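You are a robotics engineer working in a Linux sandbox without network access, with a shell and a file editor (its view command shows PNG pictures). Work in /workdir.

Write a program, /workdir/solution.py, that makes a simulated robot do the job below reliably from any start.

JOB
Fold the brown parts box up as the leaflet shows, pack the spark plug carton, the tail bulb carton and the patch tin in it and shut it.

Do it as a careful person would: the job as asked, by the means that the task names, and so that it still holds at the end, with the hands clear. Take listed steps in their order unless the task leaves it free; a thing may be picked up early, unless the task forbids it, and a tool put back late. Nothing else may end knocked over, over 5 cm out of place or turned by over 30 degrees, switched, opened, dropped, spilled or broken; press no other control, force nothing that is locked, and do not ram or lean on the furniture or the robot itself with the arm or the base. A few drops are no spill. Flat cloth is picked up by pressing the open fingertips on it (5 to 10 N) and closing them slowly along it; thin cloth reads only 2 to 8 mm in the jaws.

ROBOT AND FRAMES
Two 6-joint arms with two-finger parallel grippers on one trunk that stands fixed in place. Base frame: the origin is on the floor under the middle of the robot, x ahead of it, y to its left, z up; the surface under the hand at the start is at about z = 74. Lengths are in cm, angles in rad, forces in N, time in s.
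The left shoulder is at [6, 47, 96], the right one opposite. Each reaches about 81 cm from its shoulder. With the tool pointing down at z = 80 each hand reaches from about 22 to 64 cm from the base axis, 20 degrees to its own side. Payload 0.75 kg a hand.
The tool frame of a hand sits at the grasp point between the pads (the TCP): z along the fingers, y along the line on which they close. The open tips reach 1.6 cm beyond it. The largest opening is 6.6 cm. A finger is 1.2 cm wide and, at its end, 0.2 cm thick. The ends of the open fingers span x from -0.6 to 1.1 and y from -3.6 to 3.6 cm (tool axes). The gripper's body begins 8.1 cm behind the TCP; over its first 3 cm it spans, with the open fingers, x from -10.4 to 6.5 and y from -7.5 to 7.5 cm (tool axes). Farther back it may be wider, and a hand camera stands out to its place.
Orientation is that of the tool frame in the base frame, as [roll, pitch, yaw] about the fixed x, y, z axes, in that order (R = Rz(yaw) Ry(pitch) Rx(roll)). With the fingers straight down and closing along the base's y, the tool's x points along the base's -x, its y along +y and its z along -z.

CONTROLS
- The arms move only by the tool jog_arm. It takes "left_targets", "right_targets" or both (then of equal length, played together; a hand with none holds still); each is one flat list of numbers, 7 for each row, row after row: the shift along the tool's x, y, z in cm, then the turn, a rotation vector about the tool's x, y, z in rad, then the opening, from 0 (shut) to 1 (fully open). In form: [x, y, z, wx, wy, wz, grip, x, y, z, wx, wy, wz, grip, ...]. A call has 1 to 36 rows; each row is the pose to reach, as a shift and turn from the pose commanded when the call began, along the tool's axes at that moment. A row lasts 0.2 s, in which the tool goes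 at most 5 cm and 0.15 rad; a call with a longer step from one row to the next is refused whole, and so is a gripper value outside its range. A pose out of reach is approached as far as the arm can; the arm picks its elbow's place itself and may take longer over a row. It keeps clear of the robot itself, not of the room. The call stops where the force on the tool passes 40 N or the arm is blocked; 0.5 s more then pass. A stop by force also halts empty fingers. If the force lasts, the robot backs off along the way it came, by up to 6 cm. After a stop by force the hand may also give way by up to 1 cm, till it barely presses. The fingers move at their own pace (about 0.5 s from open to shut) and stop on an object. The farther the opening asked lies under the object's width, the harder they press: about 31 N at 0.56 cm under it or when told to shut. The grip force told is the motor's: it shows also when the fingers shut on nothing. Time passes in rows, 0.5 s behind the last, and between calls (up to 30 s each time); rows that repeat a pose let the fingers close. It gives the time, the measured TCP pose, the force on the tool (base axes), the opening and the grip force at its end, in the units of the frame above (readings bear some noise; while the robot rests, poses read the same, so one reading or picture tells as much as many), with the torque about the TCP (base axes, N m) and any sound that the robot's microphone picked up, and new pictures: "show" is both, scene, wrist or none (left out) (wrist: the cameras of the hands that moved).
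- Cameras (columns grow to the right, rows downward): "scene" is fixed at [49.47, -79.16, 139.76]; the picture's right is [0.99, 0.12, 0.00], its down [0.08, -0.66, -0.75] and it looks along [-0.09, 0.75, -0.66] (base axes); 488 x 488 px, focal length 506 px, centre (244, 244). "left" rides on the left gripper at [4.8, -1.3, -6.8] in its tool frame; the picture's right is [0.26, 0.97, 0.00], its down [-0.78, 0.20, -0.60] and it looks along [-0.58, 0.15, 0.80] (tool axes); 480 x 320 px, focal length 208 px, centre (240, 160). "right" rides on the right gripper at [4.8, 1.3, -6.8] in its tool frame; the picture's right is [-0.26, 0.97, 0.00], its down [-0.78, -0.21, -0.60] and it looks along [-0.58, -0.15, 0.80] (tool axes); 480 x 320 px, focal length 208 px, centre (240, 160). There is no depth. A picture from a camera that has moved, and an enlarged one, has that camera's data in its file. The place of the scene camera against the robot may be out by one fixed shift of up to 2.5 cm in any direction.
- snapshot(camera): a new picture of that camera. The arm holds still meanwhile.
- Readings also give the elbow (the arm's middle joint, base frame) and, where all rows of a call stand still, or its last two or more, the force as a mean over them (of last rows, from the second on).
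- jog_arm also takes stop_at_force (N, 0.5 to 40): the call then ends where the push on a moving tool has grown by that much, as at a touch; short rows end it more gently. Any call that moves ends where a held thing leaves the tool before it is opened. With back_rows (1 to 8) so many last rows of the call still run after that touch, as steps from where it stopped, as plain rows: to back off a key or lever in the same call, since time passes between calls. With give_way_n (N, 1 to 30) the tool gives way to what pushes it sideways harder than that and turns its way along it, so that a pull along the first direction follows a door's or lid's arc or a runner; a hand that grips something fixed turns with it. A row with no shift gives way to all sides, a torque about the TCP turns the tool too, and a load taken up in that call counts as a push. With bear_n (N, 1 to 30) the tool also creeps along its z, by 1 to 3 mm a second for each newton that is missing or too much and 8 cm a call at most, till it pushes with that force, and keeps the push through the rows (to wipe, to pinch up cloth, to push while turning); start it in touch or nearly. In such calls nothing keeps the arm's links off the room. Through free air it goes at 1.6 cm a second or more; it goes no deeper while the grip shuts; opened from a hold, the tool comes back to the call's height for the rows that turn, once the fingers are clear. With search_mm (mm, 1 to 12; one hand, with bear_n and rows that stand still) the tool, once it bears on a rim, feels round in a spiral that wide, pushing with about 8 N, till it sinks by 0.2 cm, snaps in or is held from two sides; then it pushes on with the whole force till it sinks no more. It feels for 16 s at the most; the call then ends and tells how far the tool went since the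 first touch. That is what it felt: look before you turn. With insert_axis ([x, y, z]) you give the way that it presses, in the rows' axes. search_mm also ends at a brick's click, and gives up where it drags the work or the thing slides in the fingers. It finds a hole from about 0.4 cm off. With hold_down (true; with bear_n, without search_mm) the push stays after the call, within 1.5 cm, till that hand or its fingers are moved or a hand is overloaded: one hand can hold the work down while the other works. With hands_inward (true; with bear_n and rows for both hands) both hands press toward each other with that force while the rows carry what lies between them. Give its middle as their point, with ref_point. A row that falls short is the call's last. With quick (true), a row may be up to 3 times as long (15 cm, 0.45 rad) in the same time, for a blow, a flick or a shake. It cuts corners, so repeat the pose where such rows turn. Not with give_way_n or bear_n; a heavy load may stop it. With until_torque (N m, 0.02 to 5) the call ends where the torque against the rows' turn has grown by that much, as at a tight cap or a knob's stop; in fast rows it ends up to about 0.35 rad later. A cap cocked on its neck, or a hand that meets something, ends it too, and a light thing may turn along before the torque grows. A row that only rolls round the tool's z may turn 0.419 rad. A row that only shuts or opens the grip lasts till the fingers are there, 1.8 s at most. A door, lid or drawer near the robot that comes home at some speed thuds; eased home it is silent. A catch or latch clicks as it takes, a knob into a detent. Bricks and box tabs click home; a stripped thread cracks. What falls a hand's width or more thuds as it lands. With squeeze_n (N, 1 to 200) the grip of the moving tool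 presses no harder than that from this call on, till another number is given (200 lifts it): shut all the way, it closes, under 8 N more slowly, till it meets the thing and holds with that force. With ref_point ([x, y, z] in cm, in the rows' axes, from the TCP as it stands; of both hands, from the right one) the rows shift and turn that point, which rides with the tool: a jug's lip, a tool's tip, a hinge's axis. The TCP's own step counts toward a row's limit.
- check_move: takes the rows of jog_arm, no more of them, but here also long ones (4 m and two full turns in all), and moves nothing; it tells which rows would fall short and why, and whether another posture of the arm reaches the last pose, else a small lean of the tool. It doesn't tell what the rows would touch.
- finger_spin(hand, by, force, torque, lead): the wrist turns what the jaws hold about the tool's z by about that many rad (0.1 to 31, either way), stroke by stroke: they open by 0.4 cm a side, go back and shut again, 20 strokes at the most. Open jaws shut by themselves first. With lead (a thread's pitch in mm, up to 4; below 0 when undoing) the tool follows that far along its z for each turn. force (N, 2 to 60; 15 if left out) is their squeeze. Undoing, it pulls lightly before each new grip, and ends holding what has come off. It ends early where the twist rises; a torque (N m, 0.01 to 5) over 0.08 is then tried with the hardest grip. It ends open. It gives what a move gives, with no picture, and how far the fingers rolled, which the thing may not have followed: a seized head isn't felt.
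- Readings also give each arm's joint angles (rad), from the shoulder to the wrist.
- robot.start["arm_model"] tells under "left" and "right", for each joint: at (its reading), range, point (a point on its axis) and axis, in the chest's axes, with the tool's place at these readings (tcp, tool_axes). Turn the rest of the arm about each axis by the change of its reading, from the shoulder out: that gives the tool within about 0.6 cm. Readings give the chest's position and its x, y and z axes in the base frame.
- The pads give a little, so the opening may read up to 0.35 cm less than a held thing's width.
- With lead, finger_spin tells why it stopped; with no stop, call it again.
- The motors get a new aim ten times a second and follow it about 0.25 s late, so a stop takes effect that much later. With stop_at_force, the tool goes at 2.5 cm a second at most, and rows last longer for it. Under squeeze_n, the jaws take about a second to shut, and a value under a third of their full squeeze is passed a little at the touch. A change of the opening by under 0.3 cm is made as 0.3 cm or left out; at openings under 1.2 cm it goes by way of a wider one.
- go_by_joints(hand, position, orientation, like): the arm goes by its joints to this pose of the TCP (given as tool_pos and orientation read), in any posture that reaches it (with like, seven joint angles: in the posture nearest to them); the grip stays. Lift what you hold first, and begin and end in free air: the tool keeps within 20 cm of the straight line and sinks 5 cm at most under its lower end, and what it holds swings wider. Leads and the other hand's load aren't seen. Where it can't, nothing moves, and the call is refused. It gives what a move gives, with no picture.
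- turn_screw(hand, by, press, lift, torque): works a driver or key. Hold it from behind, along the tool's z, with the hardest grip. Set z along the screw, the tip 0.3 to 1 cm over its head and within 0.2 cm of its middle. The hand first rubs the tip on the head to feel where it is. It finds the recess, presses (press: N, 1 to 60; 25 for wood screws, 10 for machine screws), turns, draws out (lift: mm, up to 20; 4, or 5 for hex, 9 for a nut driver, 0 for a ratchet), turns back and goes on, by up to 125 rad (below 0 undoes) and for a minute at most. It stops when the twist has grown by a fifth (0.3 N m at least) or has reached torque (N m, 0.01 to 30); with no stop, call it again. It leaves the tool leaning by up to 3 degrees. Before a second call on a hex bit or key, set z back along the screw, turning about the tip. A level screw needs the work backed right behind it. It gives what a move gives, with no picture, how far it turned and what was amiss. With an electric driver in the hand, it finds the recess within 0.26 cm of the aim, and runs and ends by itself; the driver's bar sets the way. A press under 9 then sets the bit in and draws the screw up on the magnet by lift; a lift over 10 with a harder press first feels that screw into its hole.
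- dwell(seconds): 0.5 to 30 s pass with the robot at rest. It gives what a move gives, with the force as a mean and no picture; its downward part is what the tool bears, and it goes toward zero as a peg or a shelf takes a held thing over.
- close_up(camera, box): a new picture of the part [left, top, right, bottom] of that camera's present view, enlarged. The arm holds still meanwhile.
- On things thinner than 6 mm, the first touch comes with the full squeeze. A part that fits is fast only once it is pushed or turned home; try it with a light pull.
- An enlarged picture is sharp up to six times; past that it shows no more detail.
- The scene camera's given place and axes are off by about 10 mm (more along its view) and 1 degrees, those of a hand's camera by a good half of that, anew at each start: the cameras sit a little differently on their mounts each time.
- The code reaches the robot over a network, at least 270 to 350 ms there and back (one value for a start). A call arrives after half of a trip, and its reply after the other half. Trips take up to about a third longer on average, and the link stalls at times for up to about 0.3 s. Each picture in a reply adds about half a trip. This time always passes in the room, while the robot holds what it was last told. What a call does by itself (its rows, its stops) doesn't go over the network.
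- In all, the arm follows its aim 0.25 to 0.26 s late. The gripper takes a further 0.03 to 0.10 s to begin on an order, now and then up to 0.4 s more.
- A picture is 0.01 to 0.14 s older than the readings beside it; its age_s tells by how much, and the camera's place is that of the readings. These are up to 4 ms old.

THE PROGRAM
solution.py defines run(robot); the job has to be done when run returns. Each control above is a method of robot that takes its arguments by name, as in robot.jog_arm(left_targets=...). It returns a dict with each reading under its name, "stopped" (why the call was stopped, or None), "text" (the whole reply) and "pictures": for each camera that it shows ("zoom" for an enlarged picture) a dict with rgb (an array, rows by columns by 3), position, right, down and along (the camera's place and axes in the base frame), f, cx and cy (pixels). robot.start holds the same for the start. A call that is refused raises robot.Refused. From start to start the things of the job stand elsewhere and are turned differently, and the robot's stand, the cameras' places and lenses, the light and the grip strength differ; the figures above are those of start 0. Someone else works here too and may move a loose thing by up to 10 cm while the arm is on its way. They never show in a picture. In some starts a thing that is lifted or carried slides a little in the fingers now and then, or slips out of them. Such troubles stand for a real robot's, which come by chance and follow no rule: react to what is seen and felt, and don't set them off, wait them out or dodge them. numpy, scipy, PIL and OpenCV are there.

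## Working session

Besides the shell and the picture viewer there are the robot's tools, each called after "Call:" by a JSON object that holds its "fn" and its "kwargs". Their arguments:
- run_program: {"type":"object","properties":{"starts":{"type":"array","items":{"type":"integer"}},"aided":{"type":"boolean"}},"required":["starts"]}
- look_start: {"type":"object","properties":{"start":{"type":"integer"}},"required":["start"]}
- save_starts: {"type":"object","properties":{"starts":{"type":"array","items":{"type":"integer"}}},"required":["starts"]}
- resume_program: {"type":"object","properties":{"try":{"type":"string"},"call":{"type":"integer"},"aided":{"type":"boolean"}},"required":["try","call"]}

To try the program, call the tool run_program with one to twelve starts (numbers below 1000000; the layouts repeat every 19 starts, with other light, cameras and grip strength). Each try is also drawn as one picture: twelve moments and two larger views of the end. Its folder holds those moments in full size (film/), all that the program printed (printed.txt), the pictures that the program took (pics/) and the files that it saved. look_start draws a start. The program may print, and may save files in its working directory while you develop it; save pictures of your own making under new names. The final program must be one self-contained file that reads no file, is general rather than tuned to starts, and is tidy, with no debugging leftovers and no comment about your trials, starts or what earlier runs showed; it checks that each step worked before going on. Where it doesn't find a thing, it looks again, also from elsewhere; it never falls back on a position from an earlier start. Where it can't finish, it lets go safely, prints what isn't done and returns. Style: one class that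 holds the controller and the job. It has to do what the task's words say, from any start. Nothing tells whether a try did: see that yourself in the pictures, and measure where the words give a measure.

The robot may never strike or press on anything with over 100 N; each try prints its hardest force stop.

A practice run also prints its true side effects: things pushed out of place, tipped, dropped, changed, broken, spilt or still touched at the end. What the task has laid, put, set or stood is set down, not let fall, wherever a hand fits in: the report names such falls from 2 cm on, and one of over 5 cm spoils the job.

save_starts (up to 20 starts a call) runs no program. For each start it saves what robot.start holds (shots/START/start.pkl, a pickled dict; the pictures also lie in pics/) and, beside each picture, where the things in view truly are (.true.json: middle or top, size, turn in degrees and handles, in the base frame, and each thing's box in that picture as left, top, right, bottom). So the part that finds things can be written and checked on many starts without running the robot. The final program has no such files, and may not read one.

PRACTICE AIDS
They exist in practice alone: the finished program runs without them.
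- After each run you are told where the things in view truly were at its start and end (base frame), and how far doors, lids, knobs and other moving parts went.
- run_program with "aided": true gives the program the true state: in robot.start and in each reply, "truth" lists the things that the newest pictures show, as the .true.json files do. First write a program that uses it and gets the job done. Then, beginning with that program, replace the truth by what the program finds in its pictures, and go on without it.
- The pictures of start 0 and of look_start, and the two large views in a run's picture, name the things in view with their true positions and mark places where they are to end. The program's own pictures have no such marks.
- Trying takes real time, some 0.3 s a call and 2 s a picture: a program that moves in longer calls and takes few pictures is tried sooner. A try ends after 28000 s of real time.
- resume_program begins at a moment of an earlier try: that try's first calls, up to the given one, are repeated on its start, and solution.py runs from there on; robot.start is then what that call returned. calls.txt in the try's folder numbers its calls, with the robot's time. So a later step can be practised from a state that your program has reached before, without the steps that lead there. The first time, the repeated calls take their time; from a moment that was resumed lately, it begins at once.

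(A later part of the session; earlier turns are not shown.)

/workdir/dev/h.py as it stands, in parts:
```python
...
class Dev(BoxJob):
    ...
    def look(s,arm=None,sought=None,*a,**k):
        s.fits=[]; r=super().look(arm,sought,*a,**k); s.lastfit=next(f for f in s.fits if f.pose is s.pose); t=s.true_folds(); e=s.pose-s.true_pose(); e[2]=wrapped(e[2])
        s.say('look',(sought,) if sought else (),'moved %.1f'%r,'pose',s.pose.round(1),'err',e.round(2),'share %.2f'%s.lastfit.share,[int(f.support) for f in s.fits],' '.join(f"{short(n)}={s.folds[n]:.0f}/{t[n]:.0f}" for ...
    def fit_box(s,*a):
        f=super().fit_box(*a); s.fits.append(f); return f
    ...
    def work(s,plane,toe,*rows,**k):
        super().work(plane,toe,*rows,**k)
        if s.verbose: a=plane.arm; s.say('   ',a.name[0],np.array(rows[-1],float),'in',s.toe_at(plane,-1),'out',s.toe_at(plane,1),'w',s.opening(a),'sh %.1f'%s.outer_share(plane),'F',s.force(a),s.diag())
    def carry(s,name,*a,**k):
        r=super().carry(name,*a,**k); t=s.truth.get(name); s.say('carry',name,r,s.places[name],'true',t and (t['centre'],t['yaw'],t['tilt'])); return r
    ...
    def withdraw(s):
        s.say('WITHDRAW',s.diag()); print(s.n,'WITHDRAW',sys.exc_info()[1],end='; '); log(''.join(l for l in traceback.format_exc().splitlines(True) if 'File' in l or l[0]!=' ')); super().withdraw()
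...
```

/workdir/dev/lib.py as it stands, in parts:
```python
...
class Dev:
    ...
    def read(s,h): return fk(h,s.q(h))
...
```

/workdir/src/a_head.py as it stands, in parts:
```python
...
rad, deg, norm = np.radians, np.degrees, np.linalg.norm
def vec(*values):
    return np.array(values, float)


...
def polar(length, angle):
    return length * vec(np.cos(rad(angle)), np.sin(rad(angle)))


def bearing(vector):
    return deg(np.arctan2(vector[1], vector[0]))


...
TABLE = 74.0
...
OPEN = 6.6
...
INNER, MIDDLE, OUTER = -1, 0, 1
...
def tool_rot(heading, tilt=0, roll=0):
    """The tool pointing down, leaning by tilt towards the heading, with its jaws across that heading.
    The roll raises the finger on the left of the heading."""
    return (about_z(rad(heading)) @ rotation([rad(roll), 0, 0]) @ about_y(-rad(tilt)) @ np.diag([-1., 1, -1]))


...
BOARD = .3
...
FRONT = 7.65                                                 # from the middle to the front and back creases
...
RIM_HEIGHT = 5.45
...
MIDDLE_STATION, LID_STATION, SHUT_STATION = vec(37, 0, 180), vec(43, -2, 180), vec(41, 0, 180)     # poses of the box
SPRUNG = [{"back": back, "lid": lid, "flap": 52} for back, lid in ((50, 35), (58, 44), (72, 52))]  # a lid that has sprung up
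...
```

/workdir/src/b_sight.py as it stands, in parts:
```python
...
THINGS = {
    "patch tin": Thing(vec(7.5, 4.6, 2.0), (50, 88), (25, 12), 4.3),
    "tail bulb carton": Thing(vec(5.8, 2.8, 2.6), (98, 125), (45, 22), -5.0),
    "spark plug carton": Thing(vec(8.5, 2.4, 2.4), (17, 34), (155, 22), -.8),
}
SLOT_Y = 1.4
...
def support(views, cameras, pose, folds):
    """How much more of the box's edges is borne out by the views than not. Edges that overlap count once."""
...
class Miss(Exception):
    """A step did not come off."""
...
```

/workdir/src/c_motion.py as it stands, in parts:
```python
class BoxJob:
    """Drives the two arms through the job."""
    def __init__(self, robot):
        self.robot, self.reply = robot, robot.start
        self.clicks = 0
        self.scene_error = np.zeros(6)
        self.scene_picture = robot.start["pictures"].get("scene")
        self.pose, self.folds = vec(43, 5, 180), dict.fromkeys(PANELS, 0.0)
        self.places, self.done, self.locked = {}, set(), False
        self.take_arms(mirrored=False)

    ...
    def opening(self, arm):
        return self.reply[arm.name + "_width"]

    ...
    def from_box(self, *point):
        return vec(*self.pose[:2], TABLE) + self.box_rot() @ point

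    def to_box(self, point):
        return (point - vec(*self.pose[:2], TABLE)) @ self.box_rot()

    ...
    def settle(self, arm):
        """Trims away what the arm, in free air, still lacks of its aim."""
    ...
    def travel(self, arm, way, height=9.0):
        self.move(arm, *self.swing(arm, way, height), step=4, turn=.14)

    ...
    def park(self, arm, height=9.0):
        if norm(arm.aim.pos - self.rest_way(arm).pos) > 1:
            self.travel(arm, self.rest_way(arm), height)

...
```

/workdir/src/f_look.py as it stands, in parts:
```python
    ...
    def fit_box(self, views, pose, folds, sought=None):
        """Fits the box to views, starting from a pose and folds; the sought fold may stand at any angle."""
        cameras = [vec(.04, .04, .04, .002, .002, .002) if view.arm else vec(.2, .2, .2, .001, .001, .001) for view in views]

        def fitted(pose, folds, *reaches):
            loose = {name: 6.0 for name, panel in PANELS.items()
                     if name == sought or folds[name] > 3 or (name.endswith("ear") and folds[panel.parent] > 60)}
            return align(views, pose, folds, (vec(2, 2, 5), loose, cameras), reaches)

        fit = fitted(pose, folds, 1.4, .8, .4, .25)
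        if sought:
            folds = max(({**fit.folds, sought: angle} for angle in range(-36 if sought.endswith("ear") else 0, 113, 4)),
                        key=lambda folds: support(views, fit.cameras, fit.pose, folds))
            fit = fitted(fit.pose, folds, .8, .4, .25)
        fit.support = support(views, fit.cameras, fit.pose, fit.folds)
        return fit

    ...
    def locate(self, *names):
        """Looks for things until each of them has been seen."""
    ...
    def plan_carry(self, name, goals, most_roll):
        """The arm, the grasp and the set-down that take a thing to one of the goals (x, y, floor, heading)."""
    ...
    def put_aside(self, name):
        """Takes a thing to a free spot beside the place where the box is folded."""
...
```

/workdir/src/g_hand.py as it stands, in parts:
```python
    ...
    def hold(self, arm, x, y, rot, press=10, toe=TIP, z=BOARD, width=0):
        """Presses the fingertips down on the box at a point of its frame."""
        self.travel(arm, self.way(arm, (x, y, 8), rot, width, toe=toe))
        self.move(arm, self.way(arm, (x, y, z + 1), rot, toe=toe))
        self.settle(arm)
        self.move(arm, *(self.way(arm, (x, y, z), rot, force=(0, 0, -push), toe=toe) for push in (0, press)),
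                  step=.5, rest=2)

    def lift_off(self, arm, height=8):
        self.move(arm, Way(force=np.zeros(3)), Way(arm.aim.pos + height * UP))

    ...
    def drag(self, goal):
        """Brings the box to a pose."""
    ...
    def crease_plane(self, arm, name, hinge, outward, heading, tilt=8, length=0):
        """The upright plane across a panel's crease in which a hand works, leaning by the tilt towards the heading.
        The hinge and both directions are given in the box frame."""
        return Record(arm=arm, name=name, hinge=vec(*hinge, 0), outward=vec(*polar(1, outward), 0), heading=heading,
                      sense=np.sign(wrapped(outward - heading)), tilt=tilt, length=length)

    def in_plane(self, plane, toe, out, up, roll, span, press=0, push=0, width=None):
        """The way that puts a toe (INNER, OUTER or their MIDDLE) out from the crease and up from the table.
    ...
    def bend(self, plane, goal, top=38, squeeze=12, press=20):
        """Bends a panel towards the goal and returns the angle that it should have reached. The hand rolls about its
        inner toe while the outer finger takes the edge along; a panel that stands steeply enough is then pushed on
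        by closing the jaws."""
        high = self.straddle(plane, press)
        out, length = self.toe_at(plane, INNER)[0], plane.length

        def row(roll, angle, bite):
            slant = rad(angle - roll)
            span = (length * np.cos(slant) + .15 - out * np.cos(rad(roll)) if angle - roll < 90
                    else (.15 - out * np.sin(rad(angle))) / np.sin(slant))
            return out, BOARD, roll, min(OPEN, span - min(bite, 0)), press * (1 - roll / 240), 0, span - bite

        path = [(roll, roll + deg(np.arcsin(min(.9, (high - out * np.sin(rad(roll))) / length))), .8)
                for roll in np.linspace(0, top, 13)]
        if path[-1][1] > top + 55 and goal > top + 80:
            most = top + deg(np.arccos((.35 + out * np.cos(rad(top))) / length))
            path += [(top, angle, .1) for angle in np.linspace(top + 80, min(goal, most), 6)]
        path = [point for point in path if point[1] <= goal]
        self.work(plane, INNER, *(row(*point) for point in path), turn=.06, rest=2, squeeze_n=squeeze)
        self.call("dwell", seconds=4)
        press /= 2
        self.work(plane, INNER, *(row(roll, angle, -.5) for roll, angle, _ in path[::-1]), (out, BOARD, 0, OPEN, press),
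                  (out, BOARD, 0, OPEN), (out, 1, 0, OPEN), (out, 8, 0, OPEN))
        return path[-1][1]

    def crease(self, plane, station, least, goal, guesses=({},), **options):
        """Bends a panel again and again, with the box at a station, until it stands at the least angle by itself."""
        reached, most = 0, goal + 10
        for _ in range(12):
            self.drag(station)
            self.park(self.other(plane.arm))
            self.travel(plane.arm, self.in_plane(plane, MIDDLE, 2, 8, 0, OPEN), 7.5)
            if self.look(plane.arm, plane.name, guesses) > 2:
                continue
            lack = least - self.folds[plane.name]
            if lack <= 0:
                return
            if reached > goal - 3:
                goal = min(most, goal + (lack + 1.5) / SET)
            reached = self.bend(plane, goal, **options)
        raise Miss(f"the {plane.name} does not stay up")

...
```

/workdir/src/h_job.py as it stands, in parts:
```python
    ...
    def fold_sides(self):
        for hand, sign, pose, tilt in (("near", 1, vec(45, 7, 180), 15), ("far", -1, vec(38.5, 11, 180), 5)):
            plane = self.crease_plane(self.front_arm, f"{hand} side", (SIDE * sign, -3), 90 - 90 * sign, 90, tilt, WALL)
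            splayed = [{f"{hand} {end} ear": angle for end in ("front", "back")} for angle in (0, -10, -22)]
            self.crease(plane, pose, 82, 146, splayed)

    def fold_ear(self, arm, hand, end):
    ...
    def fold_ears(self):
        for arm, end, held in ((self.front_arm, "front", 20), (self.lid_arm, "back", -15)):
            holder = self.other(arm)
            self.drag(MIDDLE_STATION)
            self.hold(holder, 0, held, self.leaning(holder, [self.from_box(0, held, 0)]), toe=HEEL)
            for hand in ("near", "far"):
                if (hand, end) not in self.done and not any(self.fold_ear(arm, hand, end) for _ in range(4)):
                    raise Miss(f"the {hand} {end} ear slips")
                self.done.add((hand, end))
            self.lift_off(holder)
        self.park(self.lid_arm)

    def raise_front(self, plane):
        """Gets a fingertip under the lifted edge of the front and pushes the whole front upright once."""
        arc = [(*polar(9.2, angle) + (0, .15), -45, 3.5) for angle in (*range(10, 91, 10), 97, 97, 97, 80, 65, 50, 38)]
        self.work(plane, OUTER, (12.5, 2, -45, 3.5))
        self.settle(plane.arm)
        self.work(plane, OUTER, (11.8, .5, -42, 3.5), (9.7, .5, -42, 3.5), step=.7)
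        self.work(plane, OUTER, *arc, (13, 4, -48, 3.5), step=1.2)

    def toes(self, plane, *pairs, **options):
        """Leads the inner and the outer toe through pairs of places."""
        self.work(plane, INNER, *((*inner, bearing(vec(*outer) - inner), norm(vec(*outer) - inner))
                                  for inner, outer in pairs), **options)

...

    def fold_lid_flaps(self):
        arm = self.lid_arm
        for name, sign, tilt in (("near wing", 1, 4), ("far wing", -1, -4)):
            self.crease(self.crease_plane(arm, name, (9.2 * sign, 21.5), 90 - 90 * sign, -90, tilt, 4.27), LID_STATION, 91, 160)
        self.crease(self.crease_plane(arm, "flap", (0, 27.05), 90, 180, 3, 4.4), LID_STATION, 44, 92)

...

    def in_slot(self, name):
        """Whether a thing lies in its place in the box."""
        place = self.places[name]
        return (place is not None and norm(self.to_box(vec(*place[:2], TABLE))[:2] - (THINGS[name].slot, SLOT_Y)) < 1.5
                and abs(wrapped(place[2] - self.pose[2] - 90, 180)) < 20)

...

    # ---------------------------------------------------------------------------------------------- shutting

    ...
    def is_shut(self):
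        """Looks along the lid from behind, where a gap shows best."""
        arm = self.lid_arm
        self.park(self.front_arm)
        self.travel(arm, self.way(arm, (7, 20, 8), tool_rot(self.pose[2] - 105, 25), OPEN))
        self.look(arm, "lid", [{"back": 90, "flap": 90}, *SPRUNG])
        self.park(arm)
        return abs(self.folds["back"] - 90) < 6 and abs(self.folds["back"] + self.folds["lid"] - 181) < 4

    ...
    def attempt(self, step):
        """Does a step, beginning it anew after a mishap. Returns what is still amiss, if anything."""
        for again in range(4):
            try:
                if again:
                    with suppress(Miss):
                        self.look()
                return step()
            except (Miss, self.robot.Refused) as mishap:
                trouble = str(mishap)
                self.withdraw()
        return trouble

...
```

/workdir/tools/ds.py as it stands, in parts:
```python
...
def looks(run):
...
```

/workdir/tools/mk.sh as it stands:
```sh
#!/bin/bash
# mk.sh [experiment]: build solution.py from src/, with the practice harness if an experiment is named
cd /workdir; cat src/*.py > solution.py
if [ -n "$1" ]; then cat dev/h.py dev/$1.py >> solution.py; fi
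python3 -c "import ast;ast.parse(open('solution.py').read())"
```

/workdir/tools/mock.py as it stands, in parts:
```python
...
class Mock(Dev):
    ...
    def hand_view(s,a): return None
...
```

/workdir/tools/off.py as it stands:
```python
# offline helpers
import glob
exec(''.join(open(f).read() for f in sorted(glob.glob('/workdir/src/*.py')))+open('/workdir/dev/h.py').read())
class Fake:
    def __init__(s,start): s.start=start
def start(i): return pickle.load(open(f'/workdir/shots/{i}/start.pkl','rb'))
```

```bash
cd /workdir; python3 - <<'EOF'
import re
p='src/h_job.py'; s=open(p).read()
a=s.index('    def toes(self'); b=s.index('    def fold_lid_flaps')
s=s[:a]+'''    def toes(self, plane, *rows, **options):
        """Leads the inner and the outer toe through pairs of places, each pair with its press and push, if any."""
        self.work(plane, INNER, *((*inner, bearing(vec(*outer) - inner), norm(vec(*outer) - inner), *forces)
                                  for inner, outer, *forces in rows), **options)

    def roll_over(self, plane):
        """Stands the front wall up against the outer finger while the inner one folds the inner wall over the ears.
        It presses close to the wall's top on the way, so that the outer of the two creases there bends fully."""
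        if self.folds["top"] + self.folds["inner"] < 60:
            arc = [(polar(9, angle), polar(9, angle) + (3.7, -4.1)) for angle in (37, 50, 60, 70, 80, 90, 100)]
            arc += [((-2.85, 8.1), (.6, 4.1))]
        else:
            arc = [((6, 8.9), (10.1, 4)), ((2.9, 8.9), (7, 4)), ((-.1, 8), (4, 3.1)), ((-2.6, 7.6), (.7, 3.6))]
        self.toes(plane, arc[0])
        self.settle(plane.arm)
        self.toes(plane, *arc[1:], step=1, squeeze_n=30)
        self.toes(plane, ((-3.5, 6.75), (.4, 3.9)), ((-3.4, 5.9), (.3, 3.9)), ((-2.7, 6), (.3, 4.15), 3, 1),
                  ((-1.9, 6), (.2, 4.5), 6, 3), ((-1.9, 5.2), (.25, 3.75), 14, 3), ((-1.9, 4.5), (.2, 3.1), 17, 3),
                  step=.4, turn=.07, rest=5)
        self.toes(plane, ((-3.5, 3.4), (.4, 2.4), 4), step=.5, turn=.07)
        self.lift_off(self.lid_arm, 10)
        self.park(self.lid_arm)
        self.toes(plane, ((-4.1, 2.7), (.4, 2.3)), ((-3.5, 1.6), (.4, 1.5)), ((-2.5, .9), (.4, .9)), step=.7, turn=.07)

    def seat_tabs(self, plane):
        """Pinches the doubled wall and rocks it until both tabs click into the floor."""
        self.work(plane, MIDDLE, (-.7, .8, 0, 2), rest=3, squeeze_n=200)
        self.work(plane, MIDDLE, (-.33, .85, 0, 1, 0, 0, 0), rest=3)
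        for rock in range(5, 11):
            if self.clicks < 2 and (rock < 8 or self.opening(plane.arm) > 1.05):
                for roll, press in ((-rock, 0), (rock, 8)):
                    self.work(plane, MIDDLE, (-.33, .85, roll, 1, press, 0, 0), rest=2)
        self.work(plane, MIDDLE, (-.33, .9, 0, 1, 0, 0, 0))
        self.toes(plane, ((-2.5, .9), (.4, .9)), ((-4.3, 2), (.8, 2)), ((-5, 6), (1.5, 5)), ((-3, 12), (3.5, 11)), step=1)

    def press_wall(self):
        """Presses down on the doubled wall until both tabs have clicked."""
        for x, y in ((3, -6.9), (-3, -6.9), (0, -7.2), (0, -6.6)):
            if self.clicks < 2:
                self.hold(self.front_arm, x, y, tool_rot(self.pose[2] + 90, 10), 26, z=RIM_HEIGHT)
                self.lift_off(self.front_arm, 3)

    def fold_front(self):
        """Stands the front wall up, rolls the inner wall over the ears and locks its tabs in the floor."""
        arm, holder = self.arms
        edge = self.crease_plane(arm, "inner", (0, -13.3), -90, 180, 8, 5.05)
        plane = self.crease_plane(arm, "front", (-.4, -FRONT), -90, 180, 2)
        guesses = [{"front": front, "top": top, "inner": inner}
                   for front, top, inner in ((90, 80, 100), (55, 55, 35), (52, 40, 65), (85, 75, 45))]
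        for _ in range(6):
            self.look(arm, guesses=[{}, *guesses])
            if self.folds["front"] > 80 and self.folds["top"] + self.folds["inner"] > 150:
                self.press_wall()
                if self.clicks >= 2:
                    self.folds.update(front=90, top=90, inner=90)
                    self.locked = True
                    return
                continue
            if self.folds["front"] < 25:
                self.crease(edge, MIDDLE_STATION, 11, 50, top=40, squeeze=4)
            self.drag(MIDDLE_STATION)
            self.travel(arm, self.in_plane(plane, OUTER, 13, 8, -25, 5), 12 if self.folds["front"] > 25 else 8)
            self.hold(holder, 0, 1, tool_rot(self.pose[2] + 180, 5, 30), 12)
            if self.folds["front"] < 25:
                self.raise_front(plane)
            self.look(arm, "front")
            if self.folds["front"] < 25:
                self.withdraw()
                continue
            self.roll_over(plane)
            self.seat_tabs(plane)
            self.folds.update(guesses[0])
        raise Miss("the front wall does not lock")

'''+s[b:]
open(p,'w').write(s)
EOF
for s in 0 1 2 11 12 16; do echo "== $s"; awk '/== +shut/{f=1} f' runs/081_start$s/log.txt | grep -E "look|FAILED|done|END|STOP" | sed -E 's/pose .* share/sh/; s/moved //; s/(front|top|inner|ns|fs|nfe|nbe|ffe|fbe)=[-0-9\/?]+ ?//g' | cut -c1-150 | head -9; done
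```

```text
== 0
674 look () 0.1 sh 1.00 [80, -23, -24, -33, 23, 26] back=34/36 flap=51/54 nw=95/96 fw=91/90
684 look () 0.4 sh 1.01 [78] back=34/36 flap=51/54 nw=94/96 fw=91/90
697 look ('lid',) 0.2 sh 1.00 [78] back=91/90 lid=53/54 flap=56/54 nw=94/96 fw=92/90
711 look () 0.1 sh 1.00 [54, -7, -13, -8] back=90/90 lid=63/63 flap=81/80 nw=94/96 fw=92/90
721 look () 0.7 sh 1.00 [50, 31, 38, 33, 58, 59] back=91/90 lid=92/92 flap=90/88 nw=94/96 fw=92/90
725 look ('lid',) 0.2 sh 0.99 [77, 54, 50, 83] back=74/90 lid=108/92 flap=52/88 nw=94/96 fw=92/90
731 look () 0.2 sh 1.00 [94, 17, 16, 22, 90, 95] back=90/90 lid=92/92 flap=90/88 nw=94/96 fw=92/90
735 look ('lid',) 0.2 sh 1.00 [87, 61, 61, 120] back=73/90 lid=108/92 flap=52/88 nw=94/96 fw=92/90
742 look () 0.1 sh 1.00 [72, 17, 16, 19, 92, 97] back=90/90 lid=92/92 flap=90/88 nw=94/96 fw=92/90
== 1
744 look () 0.0 sh 1.00 [116, -15, -15, -24, 42, 42] back=27/29 flap=52/55 nw=91/90 fw=94/93
752 look () 0.2 sh 0.99 [100] back=26/28 flap=52/55 nw=91/90 fw=95/93
764 look ('lid',) 0.2 sh 0.99 [102] back=88/90 lid=38/34 flap=54/55 nw=91/90 fw=93/93
779 look () 0.1 sh 1.00 [61, -4, -11, -14] back=90/90 lid=63/63 flap=81/80 nw=91/90 fw=94/93
789 look () 0.5 sh 0.99 [58, 30, 26, 19, 66, 66] back=91/90 lid=86/91 flap=90/89 nw=91/90 fw=94/93
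793 look ('lid',) 0.2 sh 1.00 [88, 18, 66, 74] back=88/90 lid=112/91 flap=90/89 nw=91/90 fw=94/93
801 look () 0.1 sh 1.00 [126, 17, 21, 30, 107, 112] back=91/90 lid=112/91 flap=90/89 nw=91/90 fw=94/93
805 look ('lid',) 0.1 sh 1.01 [95, 25, 72, 80] back=88/90 lid=112/91 flap=90/89 nw=91/90 fw=94/93
811 look () 0.1 sh 1.00 [126, 18, 21, 29, 107, 113] back=91/90 lid=112/91 flap=90/89 nw=91/90 fw=94/93
== 2
662 look () 0.0 sh 0.99 [176, 42, 58, 47, 24, 24] back=28/30 flap=51/49 nw=94/94 fw=91/90
671 look () 0.2 sh 0.99 [154] back=28/30 flap=51/49 nw=95/94 fw=91/90
683 look ('lid',) 0.2 sh 1.00 [137] back=91/90 lid=51/52 flap=50/49 nw=95/94 fw=91/90
694 look () 0.1 sh 1.00 [98, -18, -17, 7] back=89/89 lid=64/64 flap=79/76 nw=95/94 fw=91/90
704 look () 0.2 sh 1.00 [58, 16, 37, 88, 112, 111] back=91/90 lid=86/91 flap=90/89 nw=95/94 fw=91/90
708 look ('lid',) 0.2 sh 1.00 [153, 28, 31, 122] back=91/90 lid=108/91 flap=90/89 nw=99/94 fw=91/90
715 look () 0.2 sh 0.98 [131, 5, 23, 87, 94, 95] back=91/90 lid=107/91 flap=90/89 nw=100/94 fw=91/90
719 look ('lid',) 0.2 sh 1.00 [156, 30, 29, 156] back=91/90 lid=110/91 flap=90/89 nw=102/94 fw=91/90
726 look () 0.2 sh 0.98 [131, 4, 22, 92, 95, 95] back=91/90 lid=110/91 flap=90/89 nw=103/94 fw=91/90
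== 11
579 look () 0.1 sh 0.98 [94, -20, -15, -13, 4, 26] back=30/32 flap=54/53 nw=102/95 fw=92/90
588 look () 0.3 sh 1.00 [81] back=30/32 flap=54/53 nw=102/95 fw=92/90
599 look ('lid',) 0.1 sh 1.01 [105] back=91/90 lid=55/56 flap=56/53 nw=102/95 fw=92/90
611 look () 0.4 sh 0.98 [66, 1, 27, -1] back=89/90 lid=64/62 flap=82/83 nw=102/95 fw=92/90
621 look () 0.4 sh 1.00 [41, 31, 23, 9, 53, 54] back=91/90 lid=92/91 flap=90/89 nw=102/95 fw=92/90
625 look ('lid',) 0.4 sh 0.99 [91, 37, 63, 91] back=83/90 lid=104/91 flap=52/89 nw=102/95 fw=92/90
631 look () 0.3 sh 1.00 [132, 67, 37, 36, 115, 115] back=91/90 lid=107/91 flap=54/89 nw=102/95 fw=92/90
635 look ('lid',) 0.4 sh 0.97 [91, 28, 105, 91] back=66/90 lid=111/91 flap=52/89 nw=102/95 fw=92/90
643 look () 0.4 sh 1.00 [113, 67, 34, 37, 113, 114] back=91/90 lid=92/91 flap=90/89 nw=102/95 fw=92/90
== 12
594 look () 0.1 sh 0.99 [169, 0, -4, -16, 21, 21] back=28/31 flap=50/50 nw=95/94 fw=91/90
603 look () 0.3 sh 1.00 [154] back=28/30 flap=50/50 nw=95/94 fw=91/90
614 look ('lid',) 0.2 sh 1.00 [134] back=91/90 lid=54/55 flap=53/50 nw=95/94 fw=92/90
628 look () 0.0 sh 1.00 [92, -25, -5, 18] back=91/90 lid=62/62 flap=83/82 nw=95/94 fw=92/90
638 look () 0.6 sh 0.99 [72, 36, 64, 66, 108, 108] back=90/90 lid=92/91 flap=90/89 nw=95/94 fw=92/90
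642 look ('lid',) 0.4 sh 1.00 [117, 111, 111, 110] back=90/90 lid=110/91 flap=90/89 nw=97/94 fw=92/90
648 look () 0.3 sh 0.99 [135, 76, 57, 48, 112, 112] back=90/90 lid=109/91 flap=90/89 nw=98/94 fw=92/90
652 look ('lid',) 0.2 sh 1.00 [119, 115, 115, 115] back=90/90 lid=111/91 flap=90/89 nw=100/94 fw=92/90
659 look () 0.2 sh 0.99 [136, 77, 57, 46, 111, 113] back=90/90 lid=111/91 flap=90/89 nw=100/94 fw=92/90
== 16
697 look () 0.0 sh 0.99 [122, 80, 62, 50, 50, 49] back=26/29 flap=52/49 nw=92/92 fw=94/94
707 look () 0.4 sh 0.99 [83] back=27/29 flap=52/49 nw=92/92 fw=94/94
720 look ('lid',) 0.2 sh 1.00 [103] back=88/90 lid=43/40 flap=52/49 nw=92/92 fw=94/94
734 look () 0.1 sh 1.01 [69, 20, 24, 30] back=90/90 lid=62/61 flap=86/86 nw=92/92 fw=100/94
744 look () 0.4 sh 1.00 [99, 46, 58, 46, 100, 101] back=91/90 lid=92/91 flap=90/90 nw=92/92 fw=100/94
748 look ('lid',) 0.3 sh 1.00 [58, -17, 54, 61] back=84/90 lid=108/91 flap=52/90 nw=92/92 fw=101/94
756 look () 0.2 sh 1.01 [33, 46, 48, 48, 85, 89] back=91/90 lid=92/91 flap=90/90 nw=92/92 fw=101/94
760 look ('lid',) 0.2 sh 1.00 [59, -17, 51, 61] back=84/90 lid=108/91 flap=52/90 nw=92/92 fw=103/94
766 look () 0.2 sh 1.00 [49, 50, 53, 51, 90, 91] back=91/90 lid=92/91 flap=90/90 nw=92/92 fw=103/94
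```

```bash
cd /workdir; python3 - <<'EOF'
p='src/f_look.py'; s=open(p).read()
old='''            folds = max(({**fit.folds, sought: angle} for angle in range(-36 if sought.endswith("ear") else 0, 113, 4)),
                        key=lambda folds: support(views, fit.cameras, fit.pose, folds))
'''
new='''            angles = range(-36 if sought.endswith("ear") else 0, 93 if sought == "lid" else 113, 4)
            folds = max(({**fit.folds, sought: angle} for angle in angles),
                        key=lambda folds: support(views, fit.cameras, fit.pose, folds))
'''
assert old in s; open(p,'w').write(s.replace(old,new))
EOF
tools/mk.sh x2; cat tools/ds.py; cat tools/v2.py
```

```text
# dataset of looks from a run folder
exec(open('/workdir/tools/off.py').read())
import json,re
from PIL import Image
SH={'ns':'near side','fs':'far side','nfe':'near front ear','nbe':'near back ear','ffe':'far front ear','fbe':'far back ear','nw':'near wing','fw':'far wing'}
def pic(f):
    j=json.load(open(f[:-4]+'.json')); j={k:(np.array(v) if isinstance(v,list) else v) for k,v in j.items()}; j['rgb']=np.array(Image.open(f).convert('RGB')); return j
def looks(run):
    R='/workdir/runs/'+run; st=start(int(run.split('start')[1])%19 if 0 else int(run.split('start')[1])); d=Dev(Fake(st)); 
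    raw=BoxJob(Fake(st)); d.load(R+'/calibrate.pkl'); base=dict(d.reply); m=d.mirror
    mount={}
    for arm in d.arms:
        d.reply=st; q=d.joints(arm); rd=links(arm.shoulder,q); p=st['pictures'][arm.name]
        ax=Rotation.from_matrix(np.stack([p['right'],p['down'],p['along']],1)).as_matrix()
        mount[arm.name]=((m*p['position']-rd.pos)@rd.rot, rd.rot.T@(m[:,None]*ax))
    calls=[(int(l.split()[0]),l.split()[3]) for l in open(R+'/calls.txt') if l.split()[3] in('snapshot','close_up')]
    files=sorted((f for f in glob.glob(R+'/pics/*.png') if not os.path.basename(f).startswith('000')),key=lambda f:int(os.path.basename(f).split('_')[0]))
    assert len(files)==len(calls),(len(files),len(calls))
    at={c[0]:f for c,f in zip(calls,files)}; prev=dict.fromkeys(PANELS,0.); ppose=None
    for l in open(R+'/log.txt'):
        g=re.match(r"\s*(\d+) look (\(.*?\)) moved .*?pose \[(.*?)\] err \[(.*?)\]",l)
        if not g: continue
        n=int(g[1]); pose=vec(*g[3].split()); est=dict.fromkeys(PANELS,0.); tru=dict(est)
        for k,a,b in re.findall(r"(\w+)=(-?\d+)/(-?\d+)",l): est[SH.get(k,k)]=float(a); tru[SH.get(k,k)]=float(b)
        while n in at and not(at[n].endswith('zoom.png') and n-1 not in at) and n-1 in at: n-=1
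        if n+1 in at and at[n].endswith('zoom.png') and not at[n+1].endswith(('zoom.png','scene.png')):
            p=pic(at[n+1]); name=at[n+1].split('_')[-1][:-4]; arm=next(a for a in d.arms if a.name==name)
            ax=m[:,None]*Rotation.from_matrix(np.stack([p['right'],p['down'],p['along']],1)).as_matrix()
            rot=ax@mount[name][1].T; pos=m*p['position']-rot@mount[name][0]; q=posture(arm.shoulder,pos,rot)
            if q is not None:
                q=q*(vec(-1,1,1,-1,1,-1) if arm.side>0 else 1); d.reply=dict(base); d.reply[name+'_joint angles']=[q[0],q[1],0,*q[2:]]; d.reply[name+'_width']=6.6
                yield Record(d=d,n=int(g[1]),run=run,sought=eval(g[2]),pose=pose,ppose=pose if ppose is None or norm(pose-ppose)>3 else ppose,est=est,true=tru,prev=prev,files=(at[n],at[n+1]),views=[d.view_of(pic(at[n])),d.view_of(p,arm)])
        prev=tru; ppose=pose
if __name__=='__main__':
    for r in ('077_start11','077_start0','077_start2','077_start5'):
        for L in looks(r): print(r,L.n,L.sought,[(round(L.est[s]),round(L.true[s])) for s in L.sought],os.path.basename(L.files[1]))
_n=__name__; __name__='x'
exec(open('/workdir/tools/ds.py').read())
for r in sys.argv[1:]:
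    for L in looks(r):
        name=L.sought[0] if L.sought else None
        t=time.time(); folds={**L.true,name:L.prev[name]} if name else L.true
        f=BoxJob.fit_box(L.d,L.views,L.ppose,folds,name)
        bad={n:(round(f.folds[n]),L.true[n]) for n in PANELS if abs(f.folds[n]-L.true[n])>3 and n!=name}
        print(r,L.n,name,*(('true',L.true[name],'old',L.est[name],'new %.0f +-%.1f'%(f.folds[name],f.fold_doubt[name]),'***' if abs(f.folds[name]-L.true[name])>3 else '') if name else ()),'share %.2f sup %d'%(f.share,f.support),(f.pose-L.pose).round(1),bad,'%.1fs'%(time.time()-t),flush=True)
```

```bash
cd /workdir; cat > tools/v3.py <<'EOF'
_n=__name__; __name__='x'
exec(open('/workdir/tools/ds.py').read())
for r in sys.argv[1:]:
    k=0
    for L in looks(r):
        if L.sought==('lid',) and L.true['lid']>85:
            k+=1
            if k>2: break
            o=[]
            for g in [{"back": 90, "flap": 90,'lid':92}, *SPRUNG]:
                f=BoxJob.fit_box(L.d,L.views,L.ppose,{**L.true,**g},'lid'); o.append((round(f.folds['back']),round(f.folds['lid']),int(f.support)))
            f=BoxJob.fit_box(L.d,L.views,L.ppose,L.true)
            print(r,L.n,o,[[int(support([v],[c],f.pose,{**f.folds,'lid':a})) for a in (92,88,84,80,72)] for v,c in zip(L.views,f.cameras)],flush=True)
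EOF
python3 tools/v3.py 081_start{0,1,2,11,12,16}
```

```text
081_start0 725 [(90, 92, 85), (50, 8, 57), (58, 0, 57), (75, 1, 0)] [[40, 40, 0, -1, -1], [45, -1, -11, -13, -17]]
081_start0 735 [(90, 92, 88), (51, 8, 62), (57, 0, 65), (73, 0, 7)] [[40, 40, 0, 0, -2], [48, 2, -8, -10, -14]]
081_start1 793 [(88, 92, 74), (55, 18, 18), (69, 6, -4), (85, 94, 77)] [[39, 29, 7, 3, -9], [35, -8, -13, -15, -17]]
081_start1 805 [(88, 92, 82), (55, 19, 24), (68, 1, 26), (85, 94, 78)] [[39, 29, 7, 3, -9], [42, -2, -7, -8, -11]]
081_start2 708 [(91, 92, 126), (50, 12, 32), (59, 0, 34), (91, 95, 110)] [[78, 80, 71, 58, 54], [47, 43, -6, -9, -13]]
081_start2 719 [(91, 92, 126), (50, 12, 33), (59, 0, 32), (91, 95, 111)] [[77, 78, 69, 57, 53], [49, 47, -4, -7, -11]]
081_start11 625 [(89, 92, 90), (61, 0, 27), (72, 7, -1), (85, 94, 85)] [[48, 48, 15, 8, 0], [42, -5, -12, -15, -20]]
081_start11 635 [(89, 92, 91), (62, 0, 25), (75, 10, -10), (84, 91, 31)] [[47, 47, 15, 7, -2], [43, -5, -12, -16, -19]]
081_start12 642 [(90, 92, 108), (66, 12, 46), (66, 12, 46), (86, 3, 31)] [[66, 66, 45, 52, 6], [42, 13, -13, -17, -22]]
081_start12 652 [(90, 92, 108), (66, 12, 46), (66, 12, 47), (88, 1, 31)] [[66, 66, 45, 52, 6], [41, 10, -13, -18, -22]]
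081_start16 748 [(89, 91, 55), (52, 0, -40), (63, 91, -31), (84, 94, 18)] [[12, 12, 12, 9, 5], [47, -4, -10, -13, -17]]
081_start16 760 [(89, 92, 56), (52, 0, -43), (60, 91, -29), (84, 94, 36)] [[12, 12, 12, 9, 5], [44, -6, -13, -16, -20]]
```

```bash
cd /workdir; for s in 0 1 11 13; do echo "== $s"; grep -B4 -A1 "force on the tool" runs/081_start$s/log.txt | grep -v File | sed -E 's/ +/ /g; s/(front|top|inner|ns|fs|nfe|nbe|ffe|fbe)=[-0-9\/?]+ ?//g; s/\[ /[/g; s/ \]/]/g; s/pose .* share/sh/' | cut -c1-150 | head -13; done
```

```text
== 0
428 r [0.51 4.21 -2.6 6.6] in [-2.76 4.38] out [3.82 4.1] w 6.59 sh 0.6 F [-1 0 1] nw=45 box(43.1,-1.8,179)t0
430 r [0.51 0.15 -2.6 6.6 20.] in [-2.64 0.21] out [3.87 -0.08] w 6.51 sh 0.9 F [-7 -4 21] nw=45 box(43.1,-1.8,179)t0
431 r [-2.79 0.3 0. 5.7 20.] in [-2.43 0.21] out [3.32 0.23] w 5.76 sh -0.1 F [-1 1 19] nw=45 box(43.0,-1.8,179)t0
432 r [-2.43 0.3 38. 1.49 16.83 0. 1.39] in [-2.18 0.27] out [-1.18 1.04] w 1.26 sh 0.7 F [10 9 31] nw=148 box(42.9,-1.8,179)t0
434 STOPPED stopped in row 2 (right hand): the force on the tool passed its limit [[-0.7, -1.0, -0.5], [-1.0, 0.7, 2.1]]
434 WITHDRAW nw=132 box(43.1,-1.7,179)t0
--
442 r [-0.77 5.46 -2.6 6.6] in [-4.03 5.15] out [2.56 4.9] w 6.59 sh 0.6 F [1 1 2] nw=86 box(44.1,-1.5,184)t0
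444 r [-0.77 0.15 -2.6 6.6 20.] in [-3.93 0.26] out [2.54 -0.03] w 6.48 sh 0.9 F [-7 -2 18] nw=86 box(44.1,-1.6,183)t0
445 r [-4.07 0.3 0. 5.7 20.] in [-3.74 0.25] out [1.88 0.28] w 5.62 sh -0.1 F [0 0 20] nw=86 box(43.9,-1.6,183)t0
446 r [-3.74 0.3 38. 1.68 16.83 0. 1.58] in [-3.47 0.3] out [-2.53 1.02] w 1.18 sh 0.9 F [11 7 29] nw=164 box(43.8,-1.6,183)t0
448 STOPPED stopped in row 2 (right hand): the force on the tool passed its limit [[-0.4, 0.2, 0.3], [0.3, 0.2, 1.4]]
448 WITHDRAW nw=151 box(43.9,-1.5,183)t0
== 1
447 r [1.33 0.15 -1.6 6.6 20.] in [-2.27 0.32] out [4.25 0.07] w 6.52 sh -0.0 F [5 5 30] box(42.9,-2.9,179)t0
448 r [1.33 0.15 -2.4 6.6 20.] in [-2.19 0.3] out [4.33 0.02] w 6.52 sh 0.7 F [2 3 35] box(42.9,-2.9,179)t0
449 r [1.33 0.15 -1.9 6.6 20.] in [-2.25 0.33] out [4.27 0.06] w 6.52 sh -0.0 F [6 6 29] box(42.9,-2.9,179)t0
450 r [1.33 0.15 -2.7 6.6 20.] in [-2.3 0.36] out [4.25 0.05] w 6.56 sh 1.0 F [0 2 36] box(42.9,-2.9,179)t0
451 STOPPED stopped in row 2 (right hand): the force on the tool passed its limit [[1.2, 0.4, 1.1], [-0.5, -0.1, 3.2]]
451 WITHDRAW box(42.9,-2.8,179)t0
== 11
369 r [-0.22 4.84 -2.6 6.6] in [-3.56 5.13] out [3.03 4.82] w 6.6 sh 0.8 F [2 2 1] nw=57 box(43.4,-1.7,180)t0
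370 r [-0.22 0.15 -2.6 6.6 20.] in [-3.42 0.21] out [3.17 -0.06] w 6.6 sh 0.5 F [-5 -3 20] nw=57 box(43.4,-1.7,180)t0
371 r [-3.52 0.3 0. 5.7 20.] in [-3.31 0.19] out [2.37 0.24] w 5.68 sh -0.1 F [-1 0 19] nw=57 box(43.3,-1.7,180)t0
372 r [-3.31 0.3 38. 1.51 16.83 0. 1.41] in [-3.35 0.26] out [-2.43 0.95] w 1.16 sh 0.8 F [7 6 29] nw=163 box(43.3,-1.7,180)t0
374 STOPPED stopped in row 1 (right hand): the force on the tool passed its limit [[-0.6, -0.2, 0.5], [0.0, 0.4, 3.3]]
374 WITHDRAW nw=149 box(43.3,-1.7,180)t0
== 13
160 look ('near side',) moved 0.1 sh 1.00 [135, 121, 105] 
161 l [0.64 5.3 -2.6 6.6] in [-2.6 5.48] out [4.01 5.18] w 6.61 sh 0.7 F [0 -1 1] box(45.8,6.6,178)t0
162 l [0.64 0.15 -2.6 6.6 20.] in [-2.51 0.18] out [4.1 -0.08] w 6.61 sh 0.1 F [-3 3 20] box(45.8,6.6,178)t0
163 l [-2.66 0.3 0. 5.7 20.] in [-2.41 0.19] out [3.18 0.25] w 5.59 sh -0.1 F [0 -1 23] box(45.7,6.7,178)t0
164 STOPPED stopped in row 20 (left hand): the force on the tool passed its limit [[-3.5, 2.0, 8.8], [-0.6, -0.3, -0.7]]
164 WITHDRAW box(47.4,6.3,177)t0
--
567 NOTE right hand out of reach, approached as far as the arm can: row 1 (row 1: the arm would meet the robot's body; short by 0
573 NOTE right hand out of reach, approached as far as the arm can: row 2 (row 2: the arm would meet the robot's body; short by 0
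577 l [-3. 12. -8.75 6.58] in [-3.01 11.7] out [3.46 10.75] w 6.54 sh 0.3 F [-3 2 -2] box(35.4,-2.2,179)t0
579 look () moved 2.0 sh 0.97 [-45, 40, 54, -15] 
586 STOPPED stopped in row 4 (right hand): the force on the tool passed its limit [[0.0, -1.5, 1.5], [1.0, 1.2, 0.4]]
586 WITHDRAW box(35.9,-1.9,184)t0
```

```bash
cd /workdir; python3 - <<'EOF'
def sub(p,old,new):
    s=open(p).read(); assert s.count(old)==1,(p,old); open(p,'w').write(s.replace(old,new))
p='src/h_job.py'; s=open(p).read()
a=s.index('    def in_slot(self'); b=s.index('    # ---------------------------------------------------------------------------------------------- shutting')
s=s[:a]+'''    def is_packed(self, name):
        """Whether a thing lies in the box, clear of where the lid's flaps come down. If so, its outline is noted."""
        place = self.places[name]
        if name not in self.packed and place is not None:
            outline = self.to_box(vec(*place[:2], TABLE))[:2], THINGS[name].size[:2], place[2] - self.pose[2]
            if (abs(cv2.boxPoints(outline) - (0, .7)) < (8.7, 6.9)).all():
                self.packed[name] = outline
        return name in self.packed

    def free_slot(self, name):
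        """The place in the box, nearest to the one meant for a thing, that has room for it and for the fingers."""
        thing = THINGS[name]
        spare = vec(7.6, 6.2) - thing.size[1::-1] / 2
        spots = [vec(x, y + .5) for x in np.linspace(-spare[0], spare[0], 25) for y in np.linspace(-spare[1], spare[1], 5)]
        for spot in sorted(spots, key=lambda spot: norm(spot - (thing.slot, SLOT_Y))):
            outline = spot, thing.size[:2] + (1.2, 2.4), 90
            if not any(cv2.rotatedRectangleIntersection(outline, other)[0] for other in self.packed.values()):
                return *self.from_box(*spot, 0)[:2], BOARD, self.pose[2] + 90
        raise Miss(f"there is no room for the {name}")

    def pack(self):
        self.locate(*THINGS)
        for name in sorted(THINGS, key=lambda name: self.places[name][1]):
            for _ in range(6):
                self.locate(name)
                if self.is_packed(name):
                    break
                self.drag(MIDDLE_STATION + (0, 4 * np.sign(self.places[name][1]), 0))
                goals = [self.free_slot(name)]
                plan = self.plan_carry(name, goals, 0)
                if plan is None:
                    self.put_aside(name)
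                elif self.carry(name, goals, into_box=True):
                    seen = self.spot(name, self.hand_view(plan.arm), BOARD)
                    self.places[name] = self.places[name] if seen is None else seen
            else:
                raise Miss(f"the {name} could not be packed")

'''+s[b:]
open(p,'w').write(s)
sub(p,'''        for hand, sign, pose, tilt in (("near", 1, vec(45, 7, 180), 15), ("far", -1, vec(38.5, 11, 180), 5)):
''','''        for hand, sign, pose, tilt in 2 * (("near", 1, vec(45, 7, 180), 15), ("far", -1, vec(38.5, 11, 180), 5)):
''')
sub(p,'''            self.crease(plane, pose, 82, 146, splayed)
''','''            if self.folds[plane.name] < 82.5:
                self.crease(plane, pose, 84, 149, splayed)
''')
sub(p,'for again in range(4):','for again in range(6):')
sub(p,'abs(self.folds["back"] - 90) < 6 and abs(self.folds["back"] + self.folds["lid"] - 181) < 4','self.folds["back"] > 83 and self.folds["back"] + self.folds["lid"] > 177')
sub(p,'(hand, end) not in self.done','(hand, end) not in self.ears_in')
sub(p,'self.done.add((hand, end))','self.ears_in.add((hand, end))')
sub('src/c_motion.py','self.places, self.done, self.locked = {}, set(), False','self.places, self.packed, self.ears_in, self.locked = {}, {}, set(), False')
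sub('src/g_hand.py','''        self.work(plane, INNER, *(row(roll, angle, -.5) for roll, angle, _ in path[::-1]), (out, BOARD, 0, OPEN, press),
                  (out, BOARD, 0, OPEN), (out, 1, 0, OPEN), (out, 8, 0, OPEN))
''','''        self.work(plane, INNER, *3 * [row(*path[-1])], *(row(roll, angle, -.5) for roll, angle, _ in path[::-1]),
                  (out, BOARD, 0, OPEN, press), (out, BOARD, 0, OPEN), (out, 1, 0, OPEN), (out, 8, 0, OPEN))
''')
sub('src/g_hand.py','reached, most = 0, goal + 10','reached, most = 0, goal + 7')
EOF
grep -n "self.done" src/*.py; python3 - <<'EOF'
import cv2, numpy as np
o=(np.array([1.,2.]),np.array([7.5,4.6]),np.float64(30.))
print(cv2.__version__,cv2.boxPoints(o), cv2.rotatedRectangleIntersection(o,(np.array([9.,2.]),np.array([2.5,2.6]),90))[0], cv2.rotatedRectangleIntersection(o,(np.array([1.,2.]),np.array([2.5,2.6]),90))[0])
EOF
sed -i 's/    def load(s,f): s.__dict__.update(pickle.load(open(f,.rb.)))/&/' dev/h.py; tools/mk.sh x2; cat tools/mock.py; cd /tmp && python3 /workdir/tools/mock.py 'range(19)' 'clear_table fold_sides fold_ears fold_front fold_lid_flaps raise_back pack shut' 2>&1 | tail -22 | cut -c1-200
```

```text
4.12.0 [[-3.3975954  2.1168585]
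 [-1.0975952 -1.8668584]
 [ 5.3975954  1.8831415]
 [ 3.0975952  5.8668585]] 0 2
_n=__name__; __name__='x'
exec(open('/workdir/tools/lay.py').read())
class MockRobot:
    class Refused(Exception): pass
    def __init__(s,st):
        s.start=st; s.r={k:v for k,v in st.items() if k!='pictures'}; s.warn=[]; s.where=''; s.cmd={}; s.t=0
        for h in('left','right'):
            now=links(s.sh(h),s.q(h)); s.cmd[h]=(now.pos,now.rot)
    def sh(s,h): return vec(6,47 if h=='left' else -47,96)
    def sg(s,h): return vec(-1,1,1,-1,1,-1) if h=='left' else np.ones(6)
    def q(s,h): return vec(*s.r[h+'_joint angles'])[[0,1,3,4,5,6]]*s.sg(h)
    def jog_arm(s,**k):
        s.r=dict(s.r)
        for h in s.cmd:
            if h+'_targets' not in k: continue
            rows=np.array(k[h+'_targets']).reshape(-1,7); p,R=s.cmd[h]; q0=s.q(h); assert len(rows)<=36
            for r in rows:
                P,Q=p+R@r[:3],R@rotation(r[3:6]); q=posture(s.sh(h),P,Q)
                if q is None: s.warn.append((s.where,h,'unreach',P.round())); continue
                if abs(q-q0).max()>.4 or q[4]<.22 or q[2]<.7 or q[1]>1.15: s.warn.append((s.where,h,P.round(),q.round(2),round(abs(q-q0).max(),2)))
                q0=q
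            s.cmd[h]=(P,Q); q=(q0+JOINT_SAG*own_weight(links(s.sh(h),q0)))*s.sg(h); s.r[h+'_joint angles']=[q[0],q[1],0,*q[2:]]; s.r[h+'_width']=r[6]*6.6; s.r[h+'_force']=[0,0,20]; s.r[h+'_ft_torque']=[0,0,0]
        s.t+=len(rows)*.2+.9; s.r.update(text='',stopped=None,clock=s.t); return s.r
    def dwell(s,seconds): s.t+=seconds; return s.r
class Mock(Dev):
    verbose=False; inhand=.25
    def say(s,*a): pass
    def save(s,n): pass
    def zoom(s,*a,**k): pass
    def look(s,*a,**k): s.looks+=1; s.use_aim=True; return 0
    def seat_tabs(s,p): s.clicks-=0; super().seat_tabs(p); s.folds.update(front=90); return True
    def lift_lid(s,p): super().lift_lid(p); s.folds['back']=15
    def tuck(s,p): super().tuck(p); s.folds["lid"]=84
    def press_lid(s): super().press_lid(); s.folds['lid']=90
    looks=0
    def raise_front(s,p): super().raise_front(p); s.folds['front']=35
    def hand_view(s,a): return None
    def scene_view(s,*a): return None
    def spot(s,name,*a,**k): return s.mockplaces[name]
    def settle(s,a): pass
    def opening(s,a): return max(s.inhand,s.reply[a.name+'_width'])
    def bend(s,plane,*a,**k): r=super().bend(plane,*a,**k); s.folds[plane.name]=.62*r-4; s.carried_log.append((plane.name,round(r))); return r
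    def carry(s,name,*a,**k):
        s.inhand=THINGS[name].size[1]; s.use_aim=True; r=BoxJob.carry(s,name,*a,**k); s.inhand=.25; s.mockplaces[name]=s.places[name]; s.carried_log.append((name[:5],r,None if s.places[name] is None else s.places[name].round())); return r
    def toe_at(s,plane,toe):
        v=super().toe_at(plane,toe); return vec(v[0],max(v[1],-.08))
    def measured(s,a): return Record(**{**vars(super().measured(a)),**(dict(pos=a.aim.pos,rot=a.aim.rot) if hasattr(a,'aim') and s.use_aim else {})})
    use_aim=False
def mock(i,names,cls=Mock):
    d0,it=layout(i); rb=MockRobot(start(i)); d=cls(rb); d.carried_log=[]
    d.move_both([d.swing(a,d.rest_way(a),9) for a in d.arms],step=4,turn=.14)
    if d0.mirror[1]<0: d.take_arms(True)
    d.pose=d0.pose; d.mockplaces=dict(it); d.places=dict(it)
    for n in names.split():
        rb.where=n
        if not d.steps(n): break
    seen=set(); w=[x for x in rb.warn if x[:2] not in seen and not seen.add(x[:2])]
    print(i,'t=%.0f'%rb.t,'calls',d.n,'looks',d.looks,len(rb.warn),w,d.carried_log if '-c' in sys.argv else '')
if _n=='__main__':
    for i in eval(sys.argv[1]): mock(i,sys.argv[2])
19 clear_table; 95 fold_sides; 144 fold_ears; 257 WITHDRAW the front wall does not lock; 356 WITHDRAW the front wall does not lock; 455 WITHDRAW the front wall does not lock; 554 WITHDRAW the front wa
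8 t=1888 calls 755 looks 61 0 [] 
20 clear_table; 96 fold_sides; 145 fold_ears; 258 WITHDRAW the front wall does not lock; 357 WITHDRAW the front wall does not lock; 456 WITHDRAW the front wall does not lock; 555 WITHDRAW the front wa
9 t=1893 calls 756 looks 61 0 [] 
30 clear_table; 106 fold_sides; 155 fold_ears; 268 WITHDRAW the front wall does not lock; 367 WITHDRAW the front wall does not lock; 466 WITHDRAW the front wall does not lock; 565 WITHDRAW the front w
10 t=1917 calls 766 looks 61 0 [] 
10 clear_table; 77 fold_sides; 126 fold_ears; 239 WITHDRAW the front wall does not lock; 338 WITHDRAW the front wall does not lock; 437 WITHDRAW the front wall does not lock; 536 WITHDRAW the front wa
11 t=1846 calls 737 looks 60 0 [] 
29 clear_table; 105 fold_sides; 154 fold_ears; 267 WITHDRAW the front wall does not lock; 366 WITHDRAW the front wall does not lock; 465 WITHDRAW the front wall does not lock; 564 WITHDRAW the front w
12 t=1914 calls 765 looks 61 0 [] 
10 clear_table; 86 fold_sides; 135 fold_ears; 248 WITHDRAW the front wall does not lock; 347 WITHDRAW the front wall does not lock; 446 WITHDRAW the front wall does not lock; 545 WITHDRAW the front wa
13 t=1870 calls 746 looks 61 0 [] 
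29 clear_table; 105 fold_sides; 154 fold_ears; 267 WITHDRAW the front wall does not lock; 366 WITHDRAW the front wall does not lock; 465 WITHDRAW the front wall does not lock; 564 WITHDRAW the front w
14 t=1914 calls 765 looks 61 0 [] 
30 clear_table; 106 fold_sides; 155 fold_ears; 268 WITHDRAW the front wall does not lock; 367 WITHDRAW the front wall does not lock; 466 WITHDRAW the front wall does not lock; 565 WITHDRAW the front w
15 t=1914 calls 766 looks 61 0 [] 
29 clear_table; 105 fold_sides; 154 fold_ears; 267 WITHDRAW the front wall does not lock; 366 WITHDRAW the front wall does not lock; 465 WITHDRAW the front wall does not lock; 564 WITHDRAW the front w
16 t=1919 calls 765 looks 61 0 [] 
29 clear_table; 105 fold_sides; 154 fold_ears; 267 WITHDRAW the front wall does not lock; 366 WITHDRAW the front wall does not lock; 465 WITHDRAW the front wall does not lock; 564 WITHDRAW the front w
17 t=1917 calls 765 looks 61 0 [] 
20 clear_table; 96 fold_sides; 145 fold_ears; 258 WITHDRAW the front wall does not lock; 357 WITHDRAW the front wall does not lock; 456 WITHDRAW the front wall does not lock; 555 WITHDRAW the front wa
18 t=1898 calls 756 looks 61 0 [] 
```

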